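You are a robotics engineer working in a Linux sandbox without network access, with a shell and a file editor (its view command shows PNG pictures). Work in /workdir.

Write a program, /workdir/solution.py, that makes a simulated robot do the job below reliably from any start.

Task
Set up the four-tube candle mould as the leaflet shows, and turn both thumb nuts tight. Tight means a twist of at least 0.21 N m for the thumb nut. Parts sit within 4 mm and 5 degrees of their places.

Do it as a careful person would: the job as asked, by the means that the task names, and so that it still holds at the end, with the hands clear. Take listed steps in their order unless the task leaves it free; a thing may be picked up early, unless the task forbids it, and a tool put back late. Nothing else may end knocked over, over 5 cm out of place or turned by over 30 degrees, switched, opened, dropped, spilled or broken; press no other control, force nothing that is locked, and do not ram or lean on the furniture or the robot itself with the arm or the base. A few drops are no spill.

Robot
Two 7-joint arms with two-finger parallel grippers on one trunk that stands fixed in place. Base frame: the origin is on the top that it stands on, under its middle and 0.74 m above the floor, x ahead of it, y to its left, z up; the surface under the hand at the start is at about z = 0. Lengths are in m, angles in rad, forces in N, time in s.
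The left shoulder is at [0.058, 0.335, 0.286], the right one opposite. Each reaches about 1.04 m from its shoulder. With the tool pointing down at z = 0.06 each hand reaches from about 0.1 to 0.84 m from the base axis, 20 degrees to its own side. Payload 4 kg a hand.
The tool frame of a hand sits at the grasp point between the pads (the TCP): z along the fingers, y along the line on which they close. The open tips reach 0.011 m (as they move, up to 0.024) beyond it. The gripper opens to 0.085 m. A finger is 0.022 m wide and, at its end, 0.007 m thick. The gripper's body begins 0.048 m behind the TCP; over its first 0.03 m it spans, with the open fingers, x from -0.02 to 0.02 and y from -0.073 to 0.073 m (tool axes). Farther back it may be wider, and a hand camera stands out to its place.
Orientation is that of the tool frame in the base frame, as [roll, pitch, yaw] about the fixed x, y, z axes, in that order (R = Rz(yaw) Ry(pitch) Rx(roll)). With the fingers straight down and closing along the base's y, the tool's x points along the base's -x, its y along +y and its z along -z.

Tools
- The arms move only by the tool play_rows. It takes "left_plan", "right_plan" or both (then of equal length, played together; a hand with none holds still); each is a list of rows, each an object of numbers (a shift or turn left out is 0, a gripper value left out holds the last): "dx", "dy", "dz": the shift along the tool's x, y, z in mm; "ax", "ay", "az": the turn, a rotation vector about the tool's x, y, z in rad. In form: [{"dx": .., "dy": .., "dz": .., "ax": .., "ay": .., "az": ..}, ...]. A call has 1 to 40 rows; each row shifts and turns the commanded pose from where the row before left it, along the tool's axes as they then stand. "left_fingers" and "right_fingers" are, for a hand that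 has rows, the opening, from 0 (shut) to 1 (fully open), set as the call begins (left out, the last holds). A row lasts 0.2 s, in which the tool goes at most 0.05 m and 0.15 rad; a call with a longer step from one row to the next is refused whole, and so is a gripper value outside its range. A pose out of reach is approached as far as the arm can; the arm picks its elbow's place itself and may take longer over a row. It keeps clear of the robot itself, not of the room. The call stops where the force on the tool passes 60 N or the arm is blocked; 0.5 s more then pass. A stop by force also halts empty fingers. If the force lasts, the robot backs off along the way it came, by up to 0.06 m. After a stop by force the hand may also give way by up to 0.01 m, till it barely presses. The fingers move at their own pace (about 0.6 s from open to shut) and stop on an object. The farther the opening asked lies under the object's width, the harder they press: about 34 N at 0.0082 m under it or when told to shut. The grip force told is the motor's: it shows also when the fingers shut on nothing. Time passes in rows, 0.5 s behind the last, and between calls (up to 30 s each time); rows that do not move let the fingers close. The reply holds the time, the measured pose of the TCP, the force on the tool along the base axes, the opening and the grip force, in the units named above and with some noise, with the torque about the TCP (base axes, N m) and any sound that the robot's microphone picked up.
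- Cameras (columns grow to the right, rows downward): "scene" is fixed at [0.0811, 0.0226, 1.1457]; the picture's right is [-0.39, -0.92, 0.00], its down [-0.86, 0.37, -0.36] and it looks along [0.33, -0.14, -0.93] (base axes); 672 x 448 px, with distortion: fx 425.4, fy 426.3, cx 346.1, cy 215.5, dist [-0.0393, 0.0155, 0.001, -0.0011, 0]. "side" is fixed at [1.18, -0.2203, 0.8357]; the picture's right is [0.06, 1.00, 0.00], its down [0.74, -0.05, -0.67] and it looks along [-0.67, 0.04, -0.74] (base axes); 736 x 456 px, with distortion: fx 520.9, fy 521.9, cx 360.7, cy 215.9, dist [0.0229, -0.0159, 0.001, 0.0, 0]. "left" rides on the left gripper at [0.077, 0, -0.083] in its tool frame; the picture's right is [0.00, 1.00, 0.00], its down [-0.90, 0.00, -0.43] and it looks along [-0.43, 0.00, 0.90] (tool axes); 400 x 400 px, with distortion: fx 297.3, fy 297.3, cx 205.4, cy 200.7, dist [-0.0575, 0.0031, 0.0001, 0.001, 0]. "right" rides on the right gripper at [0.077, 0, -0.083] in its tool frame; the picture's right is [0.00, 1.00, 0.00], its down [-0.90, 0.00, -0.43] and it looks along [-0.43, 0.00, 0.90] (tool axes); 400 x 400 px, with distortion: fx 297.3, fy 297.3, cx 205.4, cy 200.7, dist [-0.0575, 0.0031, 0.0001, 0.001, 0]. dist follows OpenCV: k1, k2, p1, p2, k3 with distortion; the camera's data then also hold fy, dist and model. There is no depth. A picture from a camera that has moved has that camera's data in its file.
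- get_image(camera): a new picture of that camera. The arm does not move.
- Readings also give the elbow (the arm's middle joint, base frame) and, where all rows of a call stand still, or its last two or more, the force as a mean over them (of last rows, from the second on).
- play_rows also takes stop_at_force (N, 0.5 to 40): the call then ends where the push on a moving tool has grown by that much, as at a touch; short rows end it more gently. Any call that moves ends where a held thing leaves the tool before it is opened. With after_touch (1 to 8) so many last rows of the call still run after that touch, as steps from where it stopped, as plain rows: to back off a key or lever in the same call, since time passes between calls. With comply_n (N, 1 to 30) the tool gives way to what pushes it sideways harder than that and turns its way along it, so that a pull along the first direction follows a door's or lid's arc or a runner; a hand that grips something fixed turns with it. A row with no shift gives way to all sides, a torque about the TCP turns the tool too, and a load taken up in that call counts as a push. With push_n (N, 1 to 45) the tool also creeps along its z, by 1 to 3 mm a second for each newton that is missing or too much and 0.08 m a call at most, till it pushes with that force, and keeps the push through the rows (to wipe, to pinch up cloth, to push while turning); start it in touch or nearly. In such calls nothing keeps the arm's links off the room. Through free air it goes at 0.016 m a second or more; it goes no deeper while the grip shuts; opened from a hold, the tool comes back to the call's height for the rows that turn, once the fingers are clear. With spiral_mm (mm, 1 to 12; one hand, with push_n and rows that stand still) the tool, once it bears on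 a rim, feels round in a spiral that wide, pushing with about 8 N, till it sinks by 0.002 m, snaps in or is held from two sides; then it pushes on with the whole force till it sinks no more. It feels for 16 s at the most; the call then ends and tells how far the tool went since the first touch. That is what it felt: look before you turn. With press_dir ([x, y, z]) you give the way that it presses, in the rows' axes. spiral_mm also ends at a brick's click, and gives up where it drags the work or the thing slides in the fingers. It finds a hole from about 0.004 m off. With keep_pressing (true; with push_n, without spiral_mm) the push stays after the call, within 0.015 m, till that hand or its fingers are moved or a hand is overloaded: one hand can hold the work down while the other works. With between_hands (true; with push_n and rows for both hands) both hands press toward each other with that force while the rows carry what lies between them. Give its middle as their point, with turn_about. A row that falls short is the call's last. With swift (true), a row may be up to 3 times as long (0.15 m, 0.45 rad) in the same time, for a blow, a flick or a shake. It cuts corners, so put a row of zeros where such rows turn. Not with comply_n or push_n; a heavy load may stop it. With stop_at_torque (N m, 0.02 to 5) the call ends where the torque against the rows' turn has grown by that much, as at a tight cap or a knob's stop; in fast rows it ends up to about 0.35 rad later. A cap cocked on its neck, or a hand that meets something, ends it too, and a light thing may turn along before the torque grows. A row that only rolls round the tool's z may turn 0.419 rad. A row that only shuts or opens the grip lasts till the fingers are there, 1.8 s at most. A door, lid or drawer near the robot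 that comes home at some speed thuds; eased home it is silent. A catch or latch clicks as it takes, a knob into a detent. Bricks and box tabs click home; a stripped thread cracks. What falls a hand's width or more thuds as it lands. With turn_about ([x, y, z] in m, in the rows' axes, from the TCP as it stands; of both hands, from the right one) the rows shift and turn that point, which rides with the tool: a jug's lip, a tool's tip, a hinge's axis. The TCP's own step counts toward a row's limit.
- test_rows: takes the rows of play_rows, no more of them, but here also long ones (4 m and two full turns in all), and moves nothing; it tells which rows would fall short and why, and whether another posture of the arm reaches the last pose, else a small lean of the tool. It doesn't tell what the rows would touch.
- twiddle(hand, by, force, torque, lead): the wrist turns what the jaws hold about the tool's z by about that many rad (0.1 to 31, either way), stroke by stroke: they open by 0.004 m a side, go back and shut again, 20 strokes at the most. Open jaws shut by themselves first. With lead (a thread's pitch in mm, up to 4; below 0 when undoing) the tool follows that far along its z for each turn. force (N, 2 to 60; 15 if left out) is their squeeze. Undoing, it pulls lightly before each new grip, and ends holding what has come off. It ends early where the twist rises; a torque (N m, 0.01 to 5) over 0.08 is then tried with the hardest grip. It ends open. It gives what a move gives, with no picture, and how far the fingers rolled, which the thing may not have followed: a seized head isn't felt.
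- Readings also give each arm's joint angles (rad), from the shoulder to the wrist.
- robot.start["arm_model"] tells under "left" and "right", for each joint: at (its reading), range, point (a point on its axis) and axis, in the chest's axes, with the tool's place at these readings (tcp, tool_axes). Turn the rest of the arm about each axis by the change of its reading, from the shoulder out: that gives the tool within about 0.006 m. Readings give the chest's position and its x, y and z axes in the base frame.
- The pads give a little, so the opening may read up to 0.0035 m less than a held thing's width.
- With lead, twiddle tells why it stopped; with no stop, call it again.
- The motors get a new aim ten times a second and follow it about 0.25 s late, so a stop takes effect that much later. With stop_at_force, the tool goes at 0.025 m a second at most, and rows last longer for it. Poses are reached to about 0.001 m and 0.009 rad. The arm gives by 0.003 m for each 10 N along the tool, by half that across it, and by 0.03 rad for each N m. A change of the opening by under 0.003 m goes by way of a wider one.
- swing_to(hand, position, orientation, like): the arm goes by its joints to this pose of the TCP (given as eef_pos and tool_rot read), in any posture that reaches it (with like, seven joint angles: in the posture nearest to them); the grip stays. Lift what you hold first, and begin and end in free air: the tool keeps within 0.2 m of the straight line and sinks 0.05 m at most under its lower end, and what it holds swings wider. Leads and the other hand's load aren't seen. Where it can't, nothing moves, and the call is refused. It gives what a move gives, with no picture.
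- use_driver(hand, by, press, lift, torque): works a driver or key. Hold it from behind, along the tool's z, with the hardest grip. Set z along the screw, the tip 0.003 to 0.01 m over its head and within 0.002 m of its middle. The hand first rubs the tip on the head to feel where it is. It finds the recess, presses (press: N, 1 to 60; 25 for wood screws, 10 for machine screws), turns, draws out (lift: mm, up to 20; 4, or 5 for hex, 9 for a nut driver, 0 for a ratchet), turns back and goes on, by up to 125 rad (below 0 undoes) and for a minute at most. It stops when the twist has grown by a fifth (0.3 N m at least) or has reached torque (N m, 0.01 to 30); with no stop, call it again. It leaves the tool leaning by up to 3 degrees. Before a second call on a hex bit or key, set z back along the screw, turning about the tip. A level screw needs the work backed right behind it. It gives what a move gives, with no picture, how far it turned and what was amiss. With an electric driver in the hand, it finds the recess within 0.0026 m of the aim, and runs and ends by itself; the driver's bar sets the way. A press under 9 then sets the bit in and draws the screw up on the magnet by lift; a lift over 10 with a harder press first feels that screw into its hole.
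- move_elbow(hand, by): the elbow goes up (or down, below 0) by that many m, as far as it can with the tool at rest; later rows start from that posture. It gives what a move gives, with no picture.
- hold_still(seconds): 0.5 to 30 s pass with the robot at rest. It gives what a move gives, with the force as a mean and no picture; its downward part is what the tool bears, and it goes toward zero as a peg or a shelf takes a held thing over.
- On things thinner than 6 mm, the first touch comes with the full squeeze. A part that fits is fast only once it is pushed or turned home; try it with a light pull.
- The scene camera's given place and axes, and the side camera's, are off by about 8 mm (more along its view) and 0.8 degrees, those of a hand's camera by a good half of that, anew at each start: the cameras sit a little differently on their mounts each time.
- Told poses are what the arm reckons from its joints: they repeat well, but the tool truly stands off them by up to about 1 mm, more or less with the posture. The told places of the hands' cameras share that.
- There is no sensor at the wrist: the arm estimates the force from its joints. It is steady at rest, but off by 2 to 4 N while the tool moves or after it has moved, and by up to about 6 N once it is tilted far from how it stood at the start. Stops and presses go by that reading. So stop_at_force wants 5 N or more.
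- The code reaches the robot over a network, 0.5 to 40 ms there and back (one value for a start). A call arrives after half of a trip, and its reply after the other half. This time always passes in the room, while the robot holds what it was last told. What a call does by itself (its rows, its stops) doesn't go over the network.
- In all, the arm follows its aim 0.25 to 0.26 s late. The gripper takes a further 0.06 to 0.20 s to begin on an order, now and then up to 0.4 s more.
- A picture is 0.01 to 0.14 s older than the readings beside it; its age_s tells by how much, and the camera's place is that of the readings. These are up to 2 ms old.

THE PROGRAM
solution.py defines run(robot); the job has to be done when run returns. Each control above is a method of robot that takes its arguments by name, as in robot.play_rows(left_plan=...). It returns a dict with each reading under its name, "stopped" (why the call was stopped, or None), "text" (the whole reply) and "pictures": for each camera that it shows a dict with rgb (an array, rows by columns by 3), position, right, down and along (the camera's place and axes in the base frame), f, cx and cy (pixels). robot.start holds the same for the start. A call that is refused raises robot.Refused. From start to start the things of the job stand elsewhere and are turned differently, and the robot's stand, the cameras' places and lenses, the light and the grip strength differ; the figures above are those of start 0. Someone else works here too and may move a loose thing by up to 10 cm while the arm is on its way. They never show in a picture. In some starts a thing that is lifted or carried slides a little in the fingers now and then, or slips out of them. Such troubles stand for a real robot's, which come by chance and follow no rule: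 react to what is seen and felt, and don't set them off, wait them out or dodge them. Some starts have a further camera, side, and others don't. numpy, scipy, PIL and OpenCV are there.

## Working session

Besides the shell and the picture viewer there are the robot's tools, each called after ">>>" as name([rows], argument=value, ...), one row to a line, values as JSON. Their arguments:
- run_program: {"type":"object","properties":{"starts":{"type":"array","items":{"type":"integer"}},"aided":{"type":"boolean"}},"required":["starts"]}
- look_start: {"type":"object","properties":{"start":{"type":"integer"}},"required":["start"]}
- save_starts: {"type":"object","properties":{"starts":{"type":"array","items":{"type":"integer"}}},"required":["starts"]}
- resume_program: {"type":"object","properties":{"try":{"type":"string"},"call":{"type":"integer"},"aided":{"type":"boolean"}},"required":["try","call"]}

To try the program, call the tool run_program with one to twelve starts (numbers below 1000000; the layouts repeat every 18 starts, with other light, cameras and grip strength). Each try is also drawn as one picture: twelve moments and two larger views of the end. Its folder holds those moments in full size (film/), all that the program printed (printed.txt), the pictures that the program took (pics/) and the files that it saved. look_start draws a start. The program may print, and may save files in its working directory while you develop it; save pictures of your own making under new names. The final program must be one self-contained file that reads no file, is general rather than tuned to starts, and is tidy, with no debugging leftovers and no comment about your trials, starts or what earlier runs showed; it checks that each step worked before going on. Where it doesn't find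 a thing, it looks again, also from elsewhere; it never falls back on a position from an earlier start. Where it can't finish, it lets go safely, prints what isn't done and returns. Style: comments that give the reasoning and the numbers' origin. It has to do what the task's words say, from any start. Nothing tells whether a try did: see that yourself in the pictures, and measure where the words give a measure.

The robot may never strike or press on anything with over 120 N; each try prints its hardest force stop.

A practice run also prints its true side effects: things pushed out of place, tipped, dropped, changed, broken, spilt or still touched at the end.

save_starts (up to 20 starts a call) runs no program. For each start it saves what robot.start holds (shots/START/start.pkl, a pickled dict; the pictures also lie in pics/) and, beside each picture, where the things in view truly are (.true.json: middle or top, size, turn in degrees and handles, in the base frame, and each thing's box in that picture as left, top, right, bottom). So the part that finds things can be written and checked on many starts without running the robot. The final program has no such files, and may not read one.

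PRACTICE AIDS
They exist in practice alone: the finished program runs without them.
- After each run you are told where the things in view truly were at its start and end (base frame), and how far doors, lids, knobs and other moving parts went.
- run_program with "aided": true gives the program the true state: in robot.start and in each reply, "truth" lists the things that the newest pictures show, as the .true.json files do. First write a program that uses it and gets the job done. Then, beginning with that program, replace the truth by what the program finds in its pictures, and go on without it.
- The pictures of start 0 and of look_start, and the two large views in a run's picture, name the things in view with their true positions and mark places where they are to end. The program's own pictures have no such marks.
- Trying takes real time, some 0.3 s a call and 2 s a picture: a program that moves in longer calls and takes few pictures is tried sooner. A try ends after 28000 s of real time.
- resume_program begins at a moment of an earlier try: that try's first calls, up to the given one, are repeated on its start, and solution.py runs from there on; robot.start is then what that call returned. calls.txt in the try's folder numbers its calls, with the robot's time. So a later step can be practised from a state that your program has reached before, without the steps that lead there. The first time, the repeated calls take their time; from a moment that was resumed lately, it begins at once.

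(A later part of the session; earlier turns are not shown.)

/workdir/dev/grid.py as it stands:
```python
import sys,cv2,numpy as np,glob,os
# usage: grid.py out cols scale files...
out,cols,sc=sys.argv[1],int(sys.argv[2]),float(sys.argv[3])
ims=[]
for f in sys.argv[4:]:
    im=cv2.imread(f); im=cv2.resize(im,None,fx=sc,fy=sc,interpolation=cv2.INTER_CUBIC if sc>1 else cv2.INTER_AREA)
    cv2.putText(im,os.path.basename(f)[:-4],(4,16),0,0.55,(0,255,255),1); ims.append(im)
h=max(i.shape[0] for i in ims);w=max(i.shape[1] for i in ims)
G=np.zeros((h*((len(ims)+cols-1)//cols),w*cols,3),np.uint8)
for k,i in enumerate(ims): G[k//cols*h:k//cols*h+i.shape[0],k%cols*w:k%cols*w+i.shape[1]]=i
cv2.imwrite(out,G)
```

>>> run_program(starts=[6,1,9,4], aided=true)

```text
start 6: the program ran to its end; ended at 88 s after 73 calls; force stops 0; side effects: pressed on stock rack with the arm or base; picture: runs/004_start6/film.png
truly, at the start (base frame, m): mould base middle [0.438, 0.0, 0.082], turned -131.0 degrees; wick pin middle [0.699, -0.094, 0.083], turned 143.0 degrees; mould tube middle [0.778, -0.155, 0.069], turned 143.0 degrees; wick pin middle [0.659, -0.147, 0.083], turned 143.0 degrees; mould tube middle [0.738, -0.207, 0.069], turned 143.0 degrees; wick pin middle [0.619, -0.199, 0.083], turned 143.0 degrees; mould tube middle [0.698, -0.26, 0.069], turned 143.0 degrees; wick pin middle [0.579, -0.251, 0.083], turned 143.0 degrees; mould tube middle [0.658, -0.312, 0.069], turned 143.0 degrees; top plate middle [0.241, 0.156, 0.03], turned -138.0 degrees; spacer sleeve middle [0.155, 0.214, 0.068], turned 132.0 degrees; spacer sleeve middle [0.103, 0.167, 0.068], turned 132.0 degrees; thumb nut middle [0.353, 0.126, 0.008], turned 63.0 degrees; thumb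 nut middle [0.261, -0.005, 0.008], turned 133.0 degrees; stock carton middle [0.077, -0.789, 0.311], turned 136.0 degrees; pan board middle [0.197, 0.204, 0.012], turned 132.0 degrees
truly, at the end (base frame, m): mould base middle [0.438, 0.0, 0.082], turned -131.0 degrees; wick pin middle [0.699, -0.094, 0.083], turned 143.0 degrees; mould tube middle [0.778, -0.155, 0.069], turned 143.0 degrees; wick pin middle [0.659, -0.147, 0.083], turned 143.0 degrees; mould tube middle [0.738, -0.207, 0.069], turned 143.0 degrees; wick pin middle [0.619, -0.199, 0.083], turned 143.0 degrees; mould tube middle [0.698, -0.26, 0.069], turned 143.0 degrees; wick pin middle [0.579, -0.251, 0.083], turned 143.0 degrees; mould tube middle [0.658, -0.312, 0.069], turned 143.0 degrees; top plate middle [0.241, 0.156, 0.03], turned -138.0 degrees; spacer sleeve middle [0.155, 0.214, 0.068], turned 132.0 degrees; spacer sleeve middle [0.103, 0.167, 0.068], turned 132.0 degrees; thumb nut middle [0.353, 0.126, 0.008], turned 63.0 degrees; thumb nut middle [0.261, -0.005, 0.008], turned 133.0 degrees; mould leaflet middle [0.293, -0.246, 0.133], turned 141.0 degrees
 far: 63 N', 'stops so far: 2']
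[79.3] go right p [0.4349 0.005  0.2098] err [ 1.1184 -0.1268 -0.2   ] rerr [-0.001   0.0012  0.0013] F [-1.0, 0.8, 0.4] M [-0.22, -0.36, -0.16] gap 0.0853 0.1 q [0.375, 0.618, -0.6, 1.433, 0.36, 1.204, -1.901] stop None ["right joints allow a turn about the tool's z of: [2.269, -5.585]", 'hardest press of base, trunk or arm so far: 63 N', 'stops so far: 2']
[80.4]  right p [0.4348 0.0051 0.2097] err [ 1.0184 -0.0268 -0.3   ] rerr [-0.001   0.0012  0.0013] F [-1.2, 0.6, 1.3] M [-0.14, -0.42, -0.19] gap 0.0511 0.1 q [0.375, 0.618, -0.6, 1.433, 0.358, 1.203, -1.901] stop None ["right joints allow a turn about the tool's z of: [2.269, -5.585]", 'hardest press of base, trunk or arm so far: 63 N', 'stops so far: 2']
[81.6]  right p [0.4346 0.0053 0.2106] err [0.8184 0.1732 0.6   ] rerr [-0.0023  0.0028  0.0013] F [-1.0, 0.5, 0.0] M [-0.12, -0.27, -0.13] gap 0.0252 0.1 q [0.361, 0.623, -0.625, 1.431, 0.374, 1.211, -1.913] stop None ["right joints allow a turn about the tool's z of: [2.269, -5.585]", 'hardest press of base, trunk or arm so far: 63 N', 'stops so far: 2']
[82.5]  right p [0.4346 0.0053 0.2106] err [0.8184 0.1732 0.6   ] rerr [-0.0023  0.0028  0.0013] F [-1.0, 0.3, 0.1] M [-0.07, -0.29, -0.14] gap 0.0083 0.0 q [0.363, 0.623, -0.625, 1.431, 0.374, 1.211, -1.913] stop None ["right joints allow a turn about the tool's z of: [2.269, -5.585]", 'hardest press of base, trunk or arm so far: 63 N', 'stops so far: 2']
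[83.4]  right p [0.4346 0.0052 0.2105] err [0.8184 0.0732 0.5   ] rerr [-0.0023  0.0028  0.0013] F [-1.2, 0.1, 0.2] M [-0.07, -0.35, -0.16] gap 0.0 26.5 q [0.363, 0.623, -0.625, 1.431, 0.374, 1.21, -1.913] stop None ["right joints allow a turn about the tool's z of: [2.269, -5.585]", 'hardest press of base, trunk or arm so far: 63 N', 'stops so far: 2']
[87.7] go right p [ 0.5152 -0.4836  0.3346] err [ 65.2 116.4 -25.4] rerr [-0.0037 -0.0059 -0.0315] F [-1.8, 1.5, 0.5] M [-0.19, -0.29, -0.07] gap 0.0853 0.0 q [-0.728, 0.489, -0.689, 1.239, 0.305, 1.51, -0.557] stop stopped in row 15 (right hand): the arm was blocked (upper arm on something outside); the commanded pose is now the measured one ["right joints allow a turn about the tool's z of: [2.793, -4.189]", 'the right upper arm leant on something, up to 189 N', 'hardest press of base, trunk or arm so far: 187 N', 'stops so far: 3', 'stopped in row 15 (right hand): the arm was blocked (upper arm on something outside); the commanded pose is now the measured one']

start 1: the program ran to its end; ended at 89 s after 73 calls; force stops 0; side effects: none; picture: runs/004_start1/film.png
truly, at the start (base frame, m): mould base middle [0.552, -0.086, 0.082], turned -119.0 degrees; wick pin middle [0.731, -0.129, 0.083], turned 143.0 degrees; mould tube middle [0.811, -0.189, 0.069], turned 143.0 degrees; wick pin middle [0.692, -0.182, 0.083], turned 143.0 degrees; mould tube middle [0.772, -0.242, 0.069], turned 143.0 degrees; wick pin middle [0.652, -0.235, 0.083], turned 143.0 degrees; mould tube middle [0.733, -0.295, 0.069], turned 143.0 degrees; wick pin middle [0.613, -0.288, 0.083], turned 143.0 degrees; mould tube middle [0.693, -0.348, 0.069], turned 143.0 degrees; top plate middle [0.361, 0.105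, 0.03], turned -147.0 degrees; spacer sleeve middle [0.286, 0.175, 0.068], turned 123.0 degrees; spacer sleeve middle [0.227, 0.136, 0.068], turned 123.0 degrees; thumb nut middle [0.345, 0.254, 0.017], turned -131.0 degrees; thumb nut middle [0.207, 0.335, 0.008], turned -157.0 degrees; pan board middle [0.326, 0.159, 0.012], turned 123.0 degrees; mould leaflet middle [0.264, -0.216, 0.133], turned 131.0 degrees
truly, at the end (base frame, m): mould base middle [0.552, -0.086, 0.082], turned -119.0 degrees; wick pin middle [0.731, -0.129, 0.083], turned 143.0 degrees; mould tube middle [0.811, -0.189, 0.069], turned 143.0 degrees; wick pin middle [0.692, -0.182, 0.083], turned 143.0 degrees; mould tube middle [0.772, -0.242, 0.069], turned 143.0 degrees; wick pin middle [0.652, -0.235, 0.083], turned 143.0 degrees; mould tube middle [0.733, -0.295, 0.069], turned 143.0 degrees; wick pin middle [0.613, -0.288, 0.083], turned 143.0 degrees; mould tube middle [0.693, -0.348, 0.069], turned 143.0 degrees; top plate middle [0.361, 0.105, 0.03], turned -147.0 degrees; spacer sleeve middle [0.286, 0.175, 0.068], turned 123.0 degrees; spacer sleeve middle [0.227, 0.136, 0.068], turned 123.0 degrees; thumb nut middle [0.345, 0.254, 0.017], turned -131.0 degrees; thumb nut middle [0.207, 0.335, 0.008], turned -157.0 degrees; stock carton middle [0.077, -0.789, 0.311], turned 136.0 degrees
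.14, -0.07, -0.05] gap 0.0853 0.1 q [1.477, 0.773, 1.372, 1.658, -0.665, 1.087, -0.363] stop None ["right joints allow a turn about the tool's z of: [3.142, -4.887]"]
[76.5] go right p [ 0.5255 -0.0284  0.2198] err [ 0.0267 -0.0595 -0.2   ] rerr [-0.0022  0.0049 -0.004 ] F [-0.8, -0.6, -0.5] M [0.04, -0.14, -0.01] gap 0.0853 0.2 q [1.276, 1.047, 1.449, 1.175, -0.756, 1.574, -1.236] stop None ["right joints allow a turn about the tool's z of: [1.92, -4.887]"]
[78.7] go right p [ 0.5534 -0.0826  0.2205] err [-0.0643 -0.3887  0.5   ] rerr [ 0.0017 -0.0013 -0.0014] F [-1.1, 0.2, -0.4] M [0.02, -0.02, -0.18] gap 0.0853 0.0 q [1.059, 1.004, 1.482, 1.264, -1.007, 1.662, -1.737] stop None ["right joints allow a turn about the tool's z of: [1.396, -5.934]"]
[80.9] go right p [ 0.5487 -0.0797  0.2102] err [-0.5252  0.2685  0.2   ] rerr [-0.0007  0.0014 -0.0014] F [0.0, 0.6, -0.2] M [-0.14, 0.19, -0.12] gap 0.0853 0.0 q [1.054, 0.935, 1.332, 1.29, -0.897, 1.553, -0.991] stop None ["right joints allow a turn about the tool's z of: [2.269, -5.236]"]
[82.1]  right p [ 0.5488 -0.0798  0.2103] err [-0.4252  0.1685  0.3   ] rerr [-0.0007  0.0014 -0.0014] F [0.2, 0.7, -1.1] M [-0.14, 0.18, -0.08] gap 0.0512 0.0 q [1.054, 0.935, 1.332, 1.29, -0.897, 1.553, -0.991] stop None ["right joints allow a turn about the tool's z of: [2.269, -5.236]"]
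[83.3]  right p [ 0.5488 -0.0798  0.2102] err [-0.4252  0.1685  0.2   ] rerr [-0.0007  0.0014 -0.0014] F [0.2, 1.1, -0.8] M [-0.15, 0.17, -0.05] gap 0.0252 0.0 q [1.054, 0.935, 1.332, 1.29, -0.897, 1.553, -0.991] stop None ["right joints allow a turn about the tool's z of: [2.269, -5.236]"]
[84.3]  right p [ 0.5488 -0.0798  0.2102] err [-0.4252  0.1685  0.2   ] rerr [-0.0007  0.0014 -0.0014] F [0.0, 1.0, -0.8] M [-0.18, 0.19, -0.15] gap 0.0083 0.0 q [1.054, 0.935, 1.332, 1.29, -0.897, 1.553, -0.991] stop None ["right joints allow a turn about the tool's z of: [2.269, -5.236]"]
[85.3]  right p [ 0.5487 -0.0798  0.2102] err [-0.5252  0.1685  0.2   ] rerr [-0.0007  0.0014 -0.0014] F [-0.3, 1.2, -0.9] M [-0.17, 0.04, -0.12] gap 0.0 15.2 q [1.054, 0.935, 1.332, 1.29, -0.897, 1.553, -0.991] stop None ["right joints allow a turn about the tool's z of: [2.269, -5.236]"]
[88.8] go right p [ 0.4504 -0.6     0.3609] err [0.4 0.  0.9] rerr [ 0.0013 -0.0009  0.0015] F [0.4, -0.2, -0.1] M [0.15, 0.06, -0.2] gap 0.0848 0.0 q [0.042, 0.576, 1.239, 1.222, -0.546, 1.693, 0.463] stop None ["right joints allow a turn about the tool's z of: [3.84, -2.967]"]

start 9: the program ran to its end; ended at 88 s after 73 calls; force stops 0; side effects: pressed on stock rack with the arm or base; picture: runs/004_start9/film.png
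truly, at the start (base frame, m): mould base middle [0.464, -0.077, 0.082], turned 141.0 degrees; wick pin middle [0.747, -0.157, 0.083], turned 140.0 degrees; mould tube middle [0.824, -0.221, 0.069], turned 140.0 degrees; wick pin middle [0.705, -0.208, 0.083], turned 140.0 degrees; mould tube middle [0.782, -0.272, 0.069], turned 140.0 degrees; wick pin middle [0.663, -0.259, 0.083], turned 140.0 degrees; mould tube middle [0.741, -0.323, 0.069], turned 140.0 degrees; wick pin middle [0.621, -0.31, 0.083], turned 140.0 degrees; mould tube middle [0.699, -0.374, 0.069], turned 140.0 degrees; top plate middle [0.292, 0.189, 0.03], turned -142.0 degrees; spacer sleeve middle [0.21, 0.253, 0.068], turned 128.0 degrees; spacer sleeve middle [0.155, 0.21, 0.068], turned 128.0 degrees; thumb nut middle [0.354, 0.079, 0.008], turned -1.0 degrees; thumb nut middle [0.579, 0.127, 0.008], turned 90.0 degrees; pan board middle [0.252, 0.241, 0.012], turned 128.0 degrees; tube board middle [0.731, -0.272, 0.012], turned 140.0 degrees
truly, at the end (base frame, m): mould base middle [0.464, -0.077, 0.082], turned 141.0 degrees; wick pin middle [0.747, -0.157, 0.083], turned 140.0 degrees; mould tube middle [0.824, -0.221, 0.069], turned 140.0 degrees; wick pin middle [0.705, -0.208, 0.083], turned 140.0 degrees; mould tube middle [0.782, -0.272, 0.069], turned 140.0 degrees; wick pin middle [0.663, -0.259, 0.083], turned 140.0 degrees; mould tube middle [0.741, -0.323, 0.069], turned 140.0 degrees; wick pin middle [0.621, -0.31, 0.083], turned 140.0 degrees; mould tube middle [0.699, -0.374, 0.069], turned 140.0 degrees; top plate middle [0.292, 0.189, 0.03], turned -142.0 degrees; spacer sleeve middle [0.21, 0.253, 0.068], turned 128.0 degrees; spacer sleeve middle [0.155,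 0.21, 0.068], turned 128.0 degrees; thumb nut middle [0.354, 0.079, 0.008], turned -1.0 degrees; thumb nut middle [0.579, 0.127, 0.008], turned 90.0 degrees
s so far: 2']
[79.8] go right p [ 0.461  -0.0717  0.2102] err [ 0.358  -0.4274  0.2   ] rerr [-0.0001  0.0041 -0.0045] F [-0.2, -1.2, 0.1] M [0.31, 0.11, -0.02] gap 0.0853 0.1 q [0.246, 0.541, -0.51, 1.531, 0.278, 1.147, -1.855] stop None ["right joints allow a turn about the tool's z of: [2.443, -5.585]", 'hardest press of base, trunk or arm so far: 69 N', 'stops so far: 2']
[81.2]  right p [ 0.461  -0.0716  0.2101] err [ 0.358  -0.3274  0.1   ] rerr [-0.0001  0.0041  0.0015] F [-0.5, 0.3, 0.1] M [-0.02, 0.0, -0.15] gap 0.0512 0.2 q [0.244, 0.541, -0.511, 1.531, 0.278, 1.147, -1.848] stop None ["right joints allow a turn about the tool's z of: [2.443, -5.585]", 'hardest press of base, trunk or arm so far: 69 N', 'stops so far: 2']
[82.6]  right p [ 0.4609 -0.0716  0.2101] err [ 0.258  -0.3274  0.1   ] rerr [-0.0001  0.0041  0.0015] F [0.0, 0.0, 0.3] M [0.0, 0.02, -0.13] gap 0.0251 0.0 q [0.244, 0.541, -0.511, 1.531, 0.278, 1.147, -1.848] stop None ["right joints allow a turn about the tool's z of: [2.443, -5.585]", 'hardest press of base, trunk or arm so far: 69 N', 'stops so far: 2']
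[83.5]  right p [ 0.4609 -0.0717  0.21  ] err [ 0.258  -0.4274  0.    ] rerr [-0.0001  0.0041  0.0015] F [0.3, -0.2, 0.8] M [-0.01, 0.11, -0.13] gap 0.0084 0.1 q [0.244, 0.541, -0.511, 1.531, 0.278, 1.147, -1.848] stop None ["right joints allow a turn about the tool's z of: [2.443, -5.585]", 'hardest press of base, trunk or arm so far: 69 N', 'stops so far: 2']
[84.5]  right p [ 0.4609 -0.0717  0.21  ] err [ 0.258  -0.4274  0.    ] rerr [-0.0001  0.0041  0.0015] F [0.0, -0.3, 0.2] M [-0.01, 0.07, -0.14] gap 0.0 28.9 q [0.244, 0.541, -0.511, 1.531, 0.278, 1.147, -1.848] stop None ["right joints allow a turn about the tool's z of: [2.443, -5.585]", 'hardest press of base, trunk or arm so far: 69 N', 'stops so far: 2']
[88.3] go right p [ 0.5005 -0.5025  0.335 ] err [ 50.5  97.5 -25. ] rerr [-0.0013 -0.0028 -0.0645] F [0.0, -2.4, -1.4] M [0.44, 0.14, -0.04] gap 0.0849 0.0 q [-0.733, 0.45, -0.59, 1.265, 0.248, 1.494, -0.501] stop stopped in row 12 (right hand): the arm was blocked (upper arm on something outside); the commanded pose is now the measured one ["right joints allow a turn about the tool's z of: [2.793, -4.189]", 'the right upper arm leant on something, up to 176 N', 'hardest press of base, trunk or arm so far: 175 N', 'stops so far: 3', 'stopped in row 12 (right hand): the arm was blocked (upper arm on something outside); the commanded pose is now the measured one']

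start 4: the program ran to its end; ended at 90 s after 73 calls; force stops 0; side effects: pressed on stock rack with the arm or base; picture: runs/004_start4/film.png
truly, at the start (base frame, m): mould base middle [0.402, -0.057, 0.082], turned -41.0 degrees; wick pin middle [0.76, -0.132, 0.083], turned 137.0 degrees; mould tube middle [0.833, -0.2, 0.069], turned 137.0 degrees; wick pin middle [0.715, -0.18, 0.083], turned 137.0 degrees; mould tube middle [0.788, -0.248, 0.069], turned 137.0 degrees; wick pin middle [0.67, -0.228, 0.083], turned 137.0 degrees; mould tube middle [0.743, -0.296, 0.069], turned 137.0 degrees; wick pin middle [0.625, -0.277, 0.083], turned 137.0 degrees; mould tube middle [0.698, -0.345, 0.069], turned 137.0 degrees; top plate middle [0.332, 0.189, 0.03], turned -134.0 degrees; spacer sleeve middle [0.243, 0.24, 0.068], turned 136.0 degrees; spacer sleeve middle [0.194, 0.19, 0.068], turned 136.0 degrees; thumb nut middle [0.252, 0.362, 0.017], turned -144.0 degrees; thumb nut middle [0.233, 0.17, 0.017], turned -56.0 degrees; stock carton middle [0.077, -0.789, 0.311], turned 136.0 degrees; pan board middle [0.285, 0.234, 0.012], turned 136.0 degrees
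truly, at the end (base frame, m): mould base middle [0.402, -0.057, 0.082], turned -41.0 degrees; wick pin middle [0.76, -0.132, 0.083], turned 137.0 degrees; mould tube middle [0.833, -0.2, 0.069], turned 137.0 degrees; wick pin middle [0.715, -0.18, 0.083], turned 137.0 degrees; mould tube middle [0.788, -0.248, 0.069], turned 137.0 degrees; wick pin middle [0.67, -0.228, 0.083], turned 137.0 degrees; mould tube middle [0.743, -0.296, 0.069], turned 137.0 degrees; wick pin middle [0.625, -0.277, 0.083], turned 137.0 degrees; mould tube middle [0.698, -0.345, 0.069], turned 137.0 degrees; top plate middle [0.332, 0.189, 0.03], turned -134.0 degrees; spacer sleeve middle [0.243, 0.24, 0.068], turned 136.0 degrees; spacer sleeve middle [0.194, 0.19, 0.068], turned 136.0 degrees; thumb nut middle [0.252, 0.362, 0.017], turned -144.0 degrees; thumb nut middle [0.233, 0.17, 0.017], turned -56.0 degrees; tube board middle [0.736, -0.245, 0.012], turned 137.0 degrees; mould leaflet middle [0.225, -0.174, 0.133], turned 145.0 degrees
'stops so far: 3']
[82.2] go right p [ 0.3981 -0.0514  0.2102] err [0.0886 0.2925 0.2   ] rerr [-0.001   0.0013 -0.0007] F [1.1, 1.7, 1.5] M [-0.31, 0.25, -0.03] gap 0.0851 0.0 q [0.065, 0.599, -0.986, 1.656, 0.532, 1.182, -2.107] stop None ["right joints allow a turn about the tool's z of: [1.396, -5.76]", 'hardest press of base, trunk or arm so far: 163 N', 'stops so far: 3']
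[83.3]  right p [ 0.398  -0.0515  0.21  ] err [-0.0114  0.1925  0.    ] rerr [-0.001   0.0013 -0.0007] F [1.8, 1.9, 2.1] M [-0.35, 0.33, -0.05] gap 0.0511 0.0 q [0.065, 0.599, -0.986, 1.658, 0.532, 1.182, -2.108] stop None ["right joints allow a turn about the tool's z of: [1.396, -5.76]", 'hardest press of base, trunk or arm so far: 163 N', 'stops so far: 3']
[84.5]  right p [ 0.398  -0.0515  0.21  ] err [-0.0114  0.1925  0.    ] rerr [-0.001   0.0013 -0.0007] F [1.9, 2.0, 2.4] M [-0.37, 0.35, -0.05] gap 0.0252 0.1 q [0.065, 0.599, -0.986, 1.658, 0.532, 1.182, -2.108] stop None ["right joints allow a turn about the tool's z of: [1.396, -5.76]", 'hardest press of base, trunk or arm so far: 163 N', 'stops so far: 3']
[85.4]  right p [ 0.398  -0.0515  0.21  ] err [-0.0114  0.1925  0.    ] rerr [-0.001   0.0013 -0.0007] F [1.8, 2.0, 2.4] M [-0.36, 0.32, -0.06] gap 0.0085 0.0 q [0.065, 0.599, -0.986, 1.658, 0.532, 1.182, -2.108] stop None ["right joints allow a turn about the tool's z of: [1.396, -5.76]", 'hardest press of base, trunk or arm so far: 163 N', 'stops so far: 3']
[86.3]  right p [ 0.3979 -0.0515  0.2099] err [-0.1114  0.1925 -0.1   ] rerr [-0.001   0.0013 -0.0007] F [1.7, 2.2, 2.3] M [-0.39, 0.31, -0.05] gap 0.0 36.7 q [0.065, 0.599, -0.986, 1.658, 0.532, 1.182, -2.108] stop None ["right joints allow a turn about the tool's z of: [1.396, -5.76]", 'hardest press of base, trunk or arm so far: 163 N', 'stops so far: 3']
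[90.0] go right p [ 0.5263 -0.3601  0.3018] err [ 76.3 239.9 -58.2] rerr [ 0.0013 -0.001  -0.1195] F [0.7, 0.5, 1.5] M [-0.11, 0.07, 0.1] gap 0.0847 0.1 q [-0.691, 0.627, -1.141, 1.363, 0.562, 1.497, -1.134] stop stopped in row 11 (right hand): the arm was blocked (upper arm on something outside); the commanded pose is now the measured one ["right joints allow a turn about the tool's z of: [2.269, -4.538]", 'the right upper arm leant on something, up to 82 N', 'hardest press of base, trunk or arm so far: 163 N', 'stops so far: 4', 'stopped in row 11 (right hand): the arm was blocked (upper arm on something outside); the commanded pose is now the measured one']
```

```bash
cd /workdir; cat > dev/kin.py <<'E'
import numpy as np
from scipy.spatial.transform import Rotation as Rot
def fk(m,q,chest=np.array([0,0,.2858])):
    R=np.eye(3);t=np.zeros(3);pts=[];ax=[]
    for a,p,d in zip(np.array(m['axis']),np.array(m['point']),np.array(q)-m['at']):
        pts.append(R@p+t+chest);ax.append(R@a)
        Ri=Rot.from_rotvec(a/np.linalg.norm(a)*d).as_matrix(); t=t+R@(p-Ri@p);R=R@Ri
    return R@m['tcp']+t+chest,R@np.array(m['tool_axes']).T,np.array(pts),np.array(ax)
E
cat > dev/t3.py <<'E'
import re,pickle,numpy as np
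from kin import *
np.set_printoptions(precision=3,suppress=True,linewidth=200)
for s in (6,9,4,1):
    m=pickle.load(open(f'../shots/{s}/start.pkl','rb'))['arm_model']['right']
    print(s)
    for l in open(f'../runs/004_start{s}/printed.txt'):
        if ' right p' in l:
            q=eval(re.search(r'q (\[.*?\])',l).group(1));p,R,pts,ax=fk(m,q)
            if s==6 or 'stopped in' in l: print('  ',l[:7],p,'elb',pts[3],np.array(q),re.findall(r'blocked \(.*?\)',l)[:1])
for s in range(18):
    d=pickle.load(open(f'../shots/{s}/start.pkl','rb'));print(s,d['right_joint angles'],d['right_elbow'],d['left_joint angles'][6])
E
cd dev; python3 t3.py; python3 grid.py a.png 2 1.1 ../runs/004_start6/film/11*.png ../runs/004_start9/film/11*.png ../shots/9/pics/000_side.png ../shots/14/pics/000_side.png
```

```text
6
   [4.3]   [ 0.389 -0.671  0.36 ] elb [ 0.193 -0.424  0.674] [-0.581  0.393  0.363  1.211 -0.136  1.56  -2.22 ] []
   [6.2]   [ 0.398 -0.661  0.361] elb [ 0.176 -0.439  0.675] [-0.719  0.386  0.093  1.201 -0.033  1.557 -1.97 ] ['blocked (upper arm on something outside)']
   [12.1]  [ 0.431 -0.625  0.366] elb [ 0.174 -0.437  0.676] [-0.717  0.382 -0.075  1.194  0.035  1.555 -1.216] ['blocked (upper arm on something outside)']
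   [54.9]  [ 0.39  -0.042  0.22 ] elb [ 0.187 -0.329  0.687] [ 0.063  0.318 -0.822  1.951  0.415  0.705 -0.393] []
   [57.0]  [ 0.435 -0.063  0.22 ] elb [ 0.288 -0.412  0.63 ] [-0.305  0.628 -1.169  1.756  0.45   0.923  0.555] []
   [59.2]  [ 0.482 -0.047  0.22 ] elb [ 0.393 -0.389  0.536] [-0.147  0.948 -1.281  1.325  0.606  1.401  1.302] []
   [61.3]  [ 0.443 -0.     0.22 ] elb [ 0.387 -0.309  0.55 ] [ 0.096  0.906 -1.326  1.398  0.874  1.489  1.737] []
   [63.4]  [ 0.443 -0.005  0.21 ] elb [ 0.362 -0.303  0.577] [ 0.119  0.819 -1.148  1.428  0.747  1.37   1.028] []
   [66.8]  [0.449 0.008 0.21 ] elb [ 0.33  -0.242  0.596] [ 0.34   0.752 -0.738  1.26   0.459  1.403 -0.339] []
   [69.1]  [ 0.341 -0.085  0.22 ] elb [ 0.08  -0.373  0.704] [-0.871  0.124 -1.637  2.402  0.728  0.197 -0.688] []
   [70.8]  [ 0.387 -0.045  0.32 ] elb [ 0.161 -0.365  0.693] [-0.248  0.269 -1.196  1.733  0.353  1.031 -0.319] []
   [72.9]  [0.375 0.006 0.22 ] elb [ 0.22  -0.254  0.668] [ 0.483  0.443 -0.712  1.761  0.672  1.031 -1.566] []
   [75.0]  [0.398 0.049 0.22 ] elb [ 0.251 -0.163  0.622] [ 0.742  0.654 -0.482  1.339  0.562  1.389 -2.194] []
   [77.2]  [0.439 0.004 0.221] elb [ 0.264 -0.232  0.641] [ 0.475  0.574 -0.407  1.408  0.229  1.208 -2.59 ] []
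   [79.3]  [0.435 0.005 0.21 ] elb [ 0.286 -0.248  0.631] [ 0.375  0.618 -0.6    1.433  0.36   1.204 -1.901] []
   [80.4]  [0.435 0.005 0.21 ] elb [ 0.286 -0.248  0.631] [ 0.375  0.618 -0.6    1.433  0.358  1.203 -1.901] []
   [81.6]  [0.435 0.004 0.211] elb [ 0.289 -0.251  0.63 ] [ 0.361  0.623 -0.625  1.431  0.374  1.211 -1.913] []
   [82.5]  [0.434 0.005 0.211] elb [ 0.289 -0.25   0.63 ] [ 0.363  0.623 -0.625  1.431  0.374  1.211 -1.913] []
   [83.4]  [0.435 0.005 0.211] elb [ 0.289 -0.25   0.63 ] [ 0.363  0.623 -0.625  1.431  0.374  1.21  -1.913] []
   [87.7]  [ 0.515 -0.484  0.334] elb [ 0.2   -0.464  0.659] [-0.728  0.489 -0.689  1.239  0.305  1.51  -0.557] ['blocked (upper arm on something outside)']
9
   [12.6]  [ 0.517 -0.486  0.361] elb [ 0.203 -0.459  0.66 ] [-0.698  0.485 -0.658  1.148  0.288  1.595 -0.457] ['blocked (upper arm on something outside)']
   [69.6]  [ 0.368 -0.132  0.219] elb [ 0.075 -0.38   0.704] [-1.035  0.136 -1.679  2.381  0.656  0.267 -0.632] ['blocked (upper arm on something outside)']
   [88.3]  [ 0.5   -0.503  0.335] elb [ 0.189 -0.455  0.666] [-0.733  0.45  -0.59   1.265  0.248  1.494 -0.501] ['blocked (upper arm on something outside)']
4
   [6.3]   [ 0.409 -0.651  0.363] elb [ 0.176 -0.439  0.675] [-0.717  0.387  0.04   1.194 -0.009  1.559 -1.997] ['blocked (upper arm on something outside)']
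   [12.2]  [ 0.433 -0.623  0.363] elb [ 0.176 -0.438  0.676] [-0.716  0.386 -0.082  1.196  0.038  1.552 -1.431] ['blocked (upper arm on something outside)']
   [72.3]  [ 0.321 -0.11   0.218] elb [ 0.217 -0.475  0.649] [-0.682  0.545 -1.868  2.375  1.157  0.787 -1.227] ['blocked (upper arm on something outside)']
   [90.0]  [ 0.526 -0.36   0.301] elb [ 0.241 -0.491  0.63 ] [-0.691  0.627 -1.141  1.363  0.562  1.497 -1.134] ['blocked (upper arm on something outside)']
1
0 [-0.595, 0.394, 0.257, 1.304, -0.098, 1.456, -2.299] [0.192, -0.426, 0.6741] 2.492
1 [-0.59, 0.457, -1.124, 1.487, 0.414, 1.454, 2.602] [0.2049, -0.4377, 0.6658] 2.477
2 [-0.583, 0.426, -1.037, 1.559, 0.372, 1.37, 2.651] [0.196, -0.4301, 0.6711] 2.421
3 [-0.223, 0.539, -0.819, 1.484, 0.4, 1.293, 2.508] [0.2652, -0.3839, 0.6491] 2.628
4 [-0.543, 0.398, 0.37, 1.286, -0.141, 1.482, -2.246] [0.1989, -0.42, 0.6731] 2.473
5 [-0.393, 0.431, -0.852, 1.531, 0.33, 1.332, 2.648] [0.2151, -0.4021, 0.67] 2.457
6 [-0.579, 0.396, 0.36, 1.265, -0.136, 1.504, -2.218] [0.1941, -0.425, 0.673] 2.484
7 [-0.592, 0.412, 0.342, 1.4, -0.138, 1.354, -2.204] [0.198, -0.43, 0.6709] 2.519
8 [-0.412, 0.295, -1.007, 1.573, 0.251, 1.412, 2.525] [0.1641, -0.385, 0.6898] 2.489
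9 [0.506, 0.649, 1.133, 1.414, -0.585, 1.442, -2.524] [0.2911, -0.2121, 0.618] 2.452
10 [-0.101, 0.307, -0.731, 1.445, 0.204, 1.466, 2.515] [0.182, -0.3489, 0.688] 2.494
11 [-0.497, 0.419, 0.389, 1.403, -0.159, 1.349, -2.251] [0.209, -0.418, 0.6689] 2.349
12 [-0.553, 0.569, -1.054, 1.47, 0.497, 1.391, 2.621] [0.2449, -0.454, 0.643] 2.597
13 [-0.585, 0.447, -0.993, 1.681, 0.394, 1.23, 2.644] [0.203, -0.4351, 0.6679] 2.438
14 [-0.487, 0.572, -1.148, 1.517, 0.527, 1.393, 2.447] [0.253, -0.4429, 0.643] 2.457
15 [-0.59, 0.391, 0.356, 1.203, -0.133, 1.571, -2.222] [0.192, -0.425, 0.6739] 2.471
16 [-0.543, 0.398, 0.363, 1.288, -0.14, 1.48, -2.248] [0.198, -0.4202, 0.673] 2.564
17 [-0.511, 0.398, 0.368, 1.297, -0.141, 1.471, -2.274] [0.201, -0.4159, 0.6729] 2.501
```

View /workdir/dev/a.png

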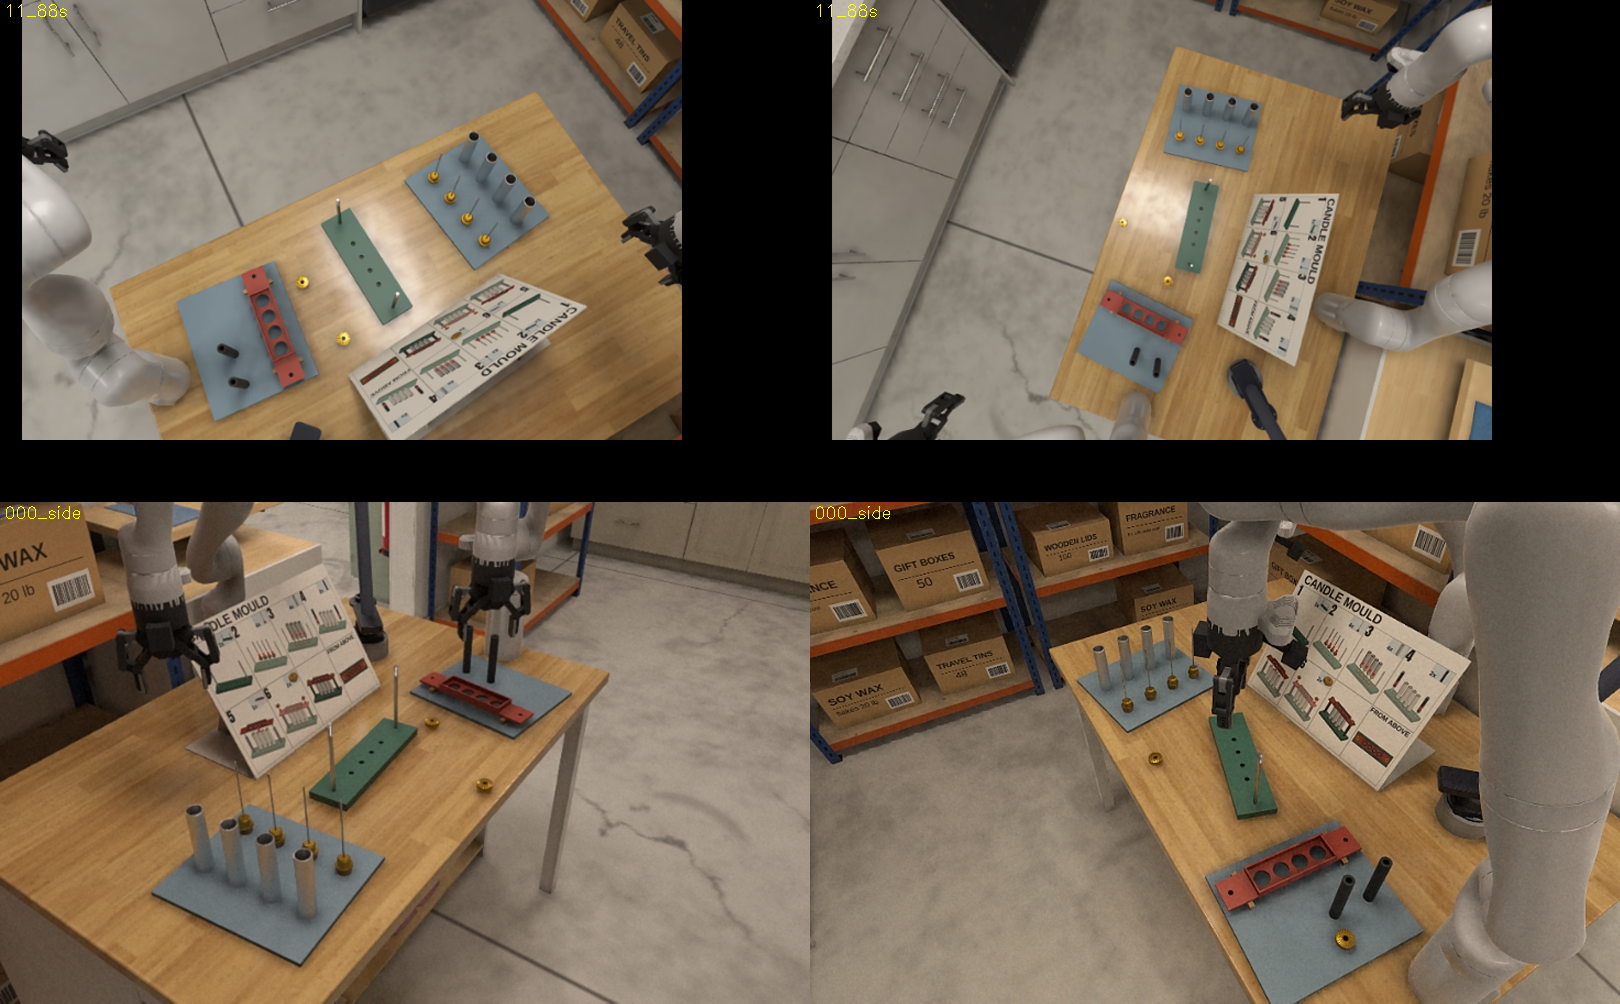

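```bash
cd /workdir/dev; cat > t3.py <<'E'
import re,pickle,numpy as np
from kin import *
np.set_printoptions(precision=2,suppress=True,linewidth=200)
def swivel(pts):
    s,e,w=pts[1],pts[3],pts[5];u=(w-s)/np.linalg.norm(w-s);l=np.cross([0,0,1],u);l/=np.linalg.norm(l);up=np.cross(u,l)
    return np.arctan2((e-s)@l,(e-s)@up)
for s,h in ((1,'right'),(9,'right'),(1,'left')):
    m=pickle.load(open(f'../shots/{s}/start.pkl','rb'))['arm_model'][h]
    print(s,h,np.array(m['at']),swivel(fk(m,m['at'])[2]))
    for l in open(f'../runs/004_start{s}/printed.txt'):
        if f' {h} p' in l and ('go' in l or float(l[1:4])<9):
            q=eval(re.search(r'q (\[.*?\])',l).group(1));p,R,pts,ax=fk(m,q)
            print('  ',l[:7],p,'sw %.2f'%swivel(pts),np.array(q),re.findall(r'blocked',l)[:1])
E
python3 t3.py; python3 grid.py a.png 6 0.65 $(ls ../runs/004_start1/pics/*_left.png | tail -16 | head -12) $(ls ../runs/004_start1/pics/*_right.png | tail -16)
```

```text
1 right [-0.59  0.46 -1.12  1.49  0.41  1.45  2.6 ] -0.5376829211859995
   [4.3]   [ 0.47 -0.27  0.36] sw -0.54 [-0.58  0.44 -1.13  1.38  0.39  1.56  2.63] []
   [7.0]   [ 0.47 -0.27  0.36] sw 0.36 [ 0.82  0.32  0.97  1.43 -0.26  1.53  0.64] []
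   [12.8]  [ 0.45 -0.6   0.36] sw 0.69 [ 0.03  0.56  1.19  1.22 -0.51  1.68  0.44] []
   [56.2]  [ 0.49 -0.11  0.22] sw 0.37 [ 1.13  0.4   0.92  1.85 -0.52  0.79  0.48] []
   [58.4]  [ 0.53 -0.15  0.22] sw 0.28 [ 0.61  0.48  0.59  1.65 -0.62  1.05  1.48] []
   [60.5]  [ 0.58 -0.14  0.22] sw 0.28 [ 0.39  0.73  0.41  1.16 -0.55  1.46  2.11] []
   [62.7]  [ 0.56 -0.09  0.22] sw 0.21 [ 0.63  0.65  0.33  1.23 -0.21  1.29  2.56] []
   [64.9]  [ 0.56 -0.09  0.21] sw 0.33 [ 0.72  0.67  0.52  1.27 -0.33  1.28  1.86] []
   [68.3]  [ 0.56 -0.08  0.21] sw 0.67 [ 0.84  0.86  0.89  1.09 -0.59  1.55  0.38] []
   [70.5]  [ 0.44 -0.14  0.22] sw 0.24 [ 1.71  0.18  1.45  2.35 -1.01  0.31  1.05] []
   [72.2]  [ 0.49 -0.12  0.32] sw 0.47 [ 1.35  0.36  1.25  1.65 -0.48  1.11  0.45] []
   [74.4]  [ 0.49 -0.06  0.22] sw 0.88 [ 1.48  0.77  1.37  1.66 -0.67  1.09 -0.36] []
   [76.5]  [ 0.53 -0.03  0.22] sw 1.20 [ 1.28  1.05  1.45  1.18 -0.76  1.57 -1.24] []
   [78.7]  [ 0.55 -0.08  0.22] sw 1.18 [ 1.06  1.    1.48  1.26 -1.01  1.66 -1.74] []
   [80.9]  [ 0.55 -0.08  0.21] sw 1.02 [ 1.05  0.94  1.33  1.29 -0.9   1.55 -0.99] []
   [88.8]  [ 0.45 -0.6   0.36] sw 0.73 [ 0.04  0.58  1.24  1.22 -0.55  1.69  0.46] []
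9 right [ 0.51  0.65  1.13  1.41 -0.58  1.44 -2.52] 0.690627327889904
   [4.9]   [ 0.55 -0.39  0.36] sw 0.70 [ 0.46  0.58  1.15  1.16 -0.53  1.7  -2.6 ] []
   [7.6]   [ 0.55 -0.39  0.36] sw -0.40 [-0.47  0.51 -0.67  1.11  0.31  1.61 -0.65] []
   [12.6]  [ 0.52 -0.49  0.36] sw -0.38 [-0.7   0.48 -0.66  1.15  0.29  1.59 -0.46] ['blocked']
   [54.5]  [ 0.41 -0.11  0.22] sw -0.30 [-0.25  0.3  -0.99  2.02  0.46  0.7  -0.45] []
   [56.6]  [ 0.45 -0.14  0.22] sw -0.75 [-0.57  0.66 -1.32  1.83  0.55  0.94  0.47] []
   [58.8]  [ 0.5  -0.13  0.22] sw -1.10 [-0.38  0.98 -1.4   1.42  0.67  1.41  1.22] []
   [61.0]  [ 0.47 -0.08  0.22] sw -1.10 [-0.12  0.94 -1.46  1.49  0.94  1.53  1.64] []
   [63.1]  [ 0.47 -0.08  0.21] sw -0.91 [-0.11  0.84 -1.28  1.51  0.81  1.4   0.94] []
   [66.5]  [ 0.47 -0.07  0.21] sw -0.60 [ 0.1   0.74 -0.87  1.37  0.52  1.39 -0.42] []
   [69.6]  [ 0.37 -0.13  0.22] sw -0.16 [-1.03  0.14 -1.68  2.38  0.66  0.27 -0.63] ['blocked']
   [71.2]  [ 0.41 -0.11  0.32] sw -0.28 [-0.6   0.21 -1.35  1.8   0.3   1.   -0.28] []
   [73.4]  [ 0.4  -0.06  0.22] sw -0.26 [ 0.37  0.37 -0.64  1.84  0.61  0.98 -1.55] []
   [75.5]  [ 0.43 -0.02  0.22] sw -0.27 [ 0.61  0.59 -0.43  1.43  0.52  1.34 -2.2 ] []
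   [77.7]  [ 0.47 -0.07  0.22] sw -0.19 [ 0.35  0.5  -0.34  1.51  0.18  1.15 -2.56] []
   [79.8]  [ 0.46 -0.07  0.21] sw -0.29 [ 0.25  0.54 -0.51  1.53  0.28  1.15 -1.85] []
   [88.3]  [ 0.5  -0.5   0.34] sw -0.32 [-0.73  0.45 -0.59  1.26  0.25  1.49 -0.5 ] ['blocked']
1 left [-0.02  0.35 -0.66  1.54  0.22  1.33  2.48] 0.26942499346967874
   [1.0]   [0.44 0.15 0.36] sw 0.27 [-0.02  0.32 -0.67  1.38  0.2   1.51  2.5 ] []
   [3.5]   [0.44 0.15 0.36] sw -0.50 [ 1.23  0.38  1.17  1.42 -0.35  1.56  0.55] []
   [10.3]  [0.32 0.58 0.36] sw -0.53 [ 0.37  0.34  1.56  1.6  -0.34  1.54  0.43] []
   [17.8]  [ 0.5  -0.04  0.22] sw -0.58 [ 1.26  0.65  0.96  1.53 -0.71  0.99  0.54] []
   [19.9]  [ 0.49 -0.09  0.22] sw -0.92 [ 1.48  0.89  1.23  1.31 -0.7   1.21 -0.45] []
   [22.1]  [ 0.51 -0.14  0.22] sw -1.17 [ 1.2   1.14  1.29  0.59 -0.79  1.75 -1.46] []
   [24.3]  [ 0.55 -0.09  0.22] sw -1.10 [ 1.03  1.07  1.25  0.72 -1.01  1.74 -2.04] []
   [26.5]  [ 0.55 -0.09  0.21] sw -1.00 [ 1.04  1.05  1.15  0.77 -0.92  1.68 -1.24] []
   [29.9]  [ 0.56 -0.09  0.21] sw -0.83 [ 0.83  1.14  0.92  0.34 -0.82  1.88  0.16] []
   [32.5]  [ 0.45 -0.    0.22] sw -0.51 [ 1.59  0.47  1.23  2.09 -1.22  0.56  1.14] []
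   [34.1]  [ 0.5  -0.04  0.32] sw -0.67 [ 1.32  0.59  1.13  1.33 -0.67  1.27  0.47] []
   [36.3]  [ 0.55 -0.02  0.22] sw -0.51 [ 0.89  0.72  0.76  1.29 -0.8   1.27  1.45] []
   [38.5]  [ 0.6  -0.04  0.22] sw -0.46 [ 0.61  1.01  0.55  0.59 -0.74  1.73  1.97] []
   [40.7]  [ 0.56 -0.09  0.22] sw -0.49 [ 0.88  0.94  0.6   0.72 -0.47  1.57  2.6 ] []
   [42.9]  [ 0.56 -0.08  0.21] sw -0.60 [ 0.92  0.96  0.73  0.76 -0.57  1.57  1.85] []
   [53.0]  [0.32 0.58 0.36] sw -0.80 [ 0.35  0.5   1.75  1.59 -0.49  1.64  0.62] []
```

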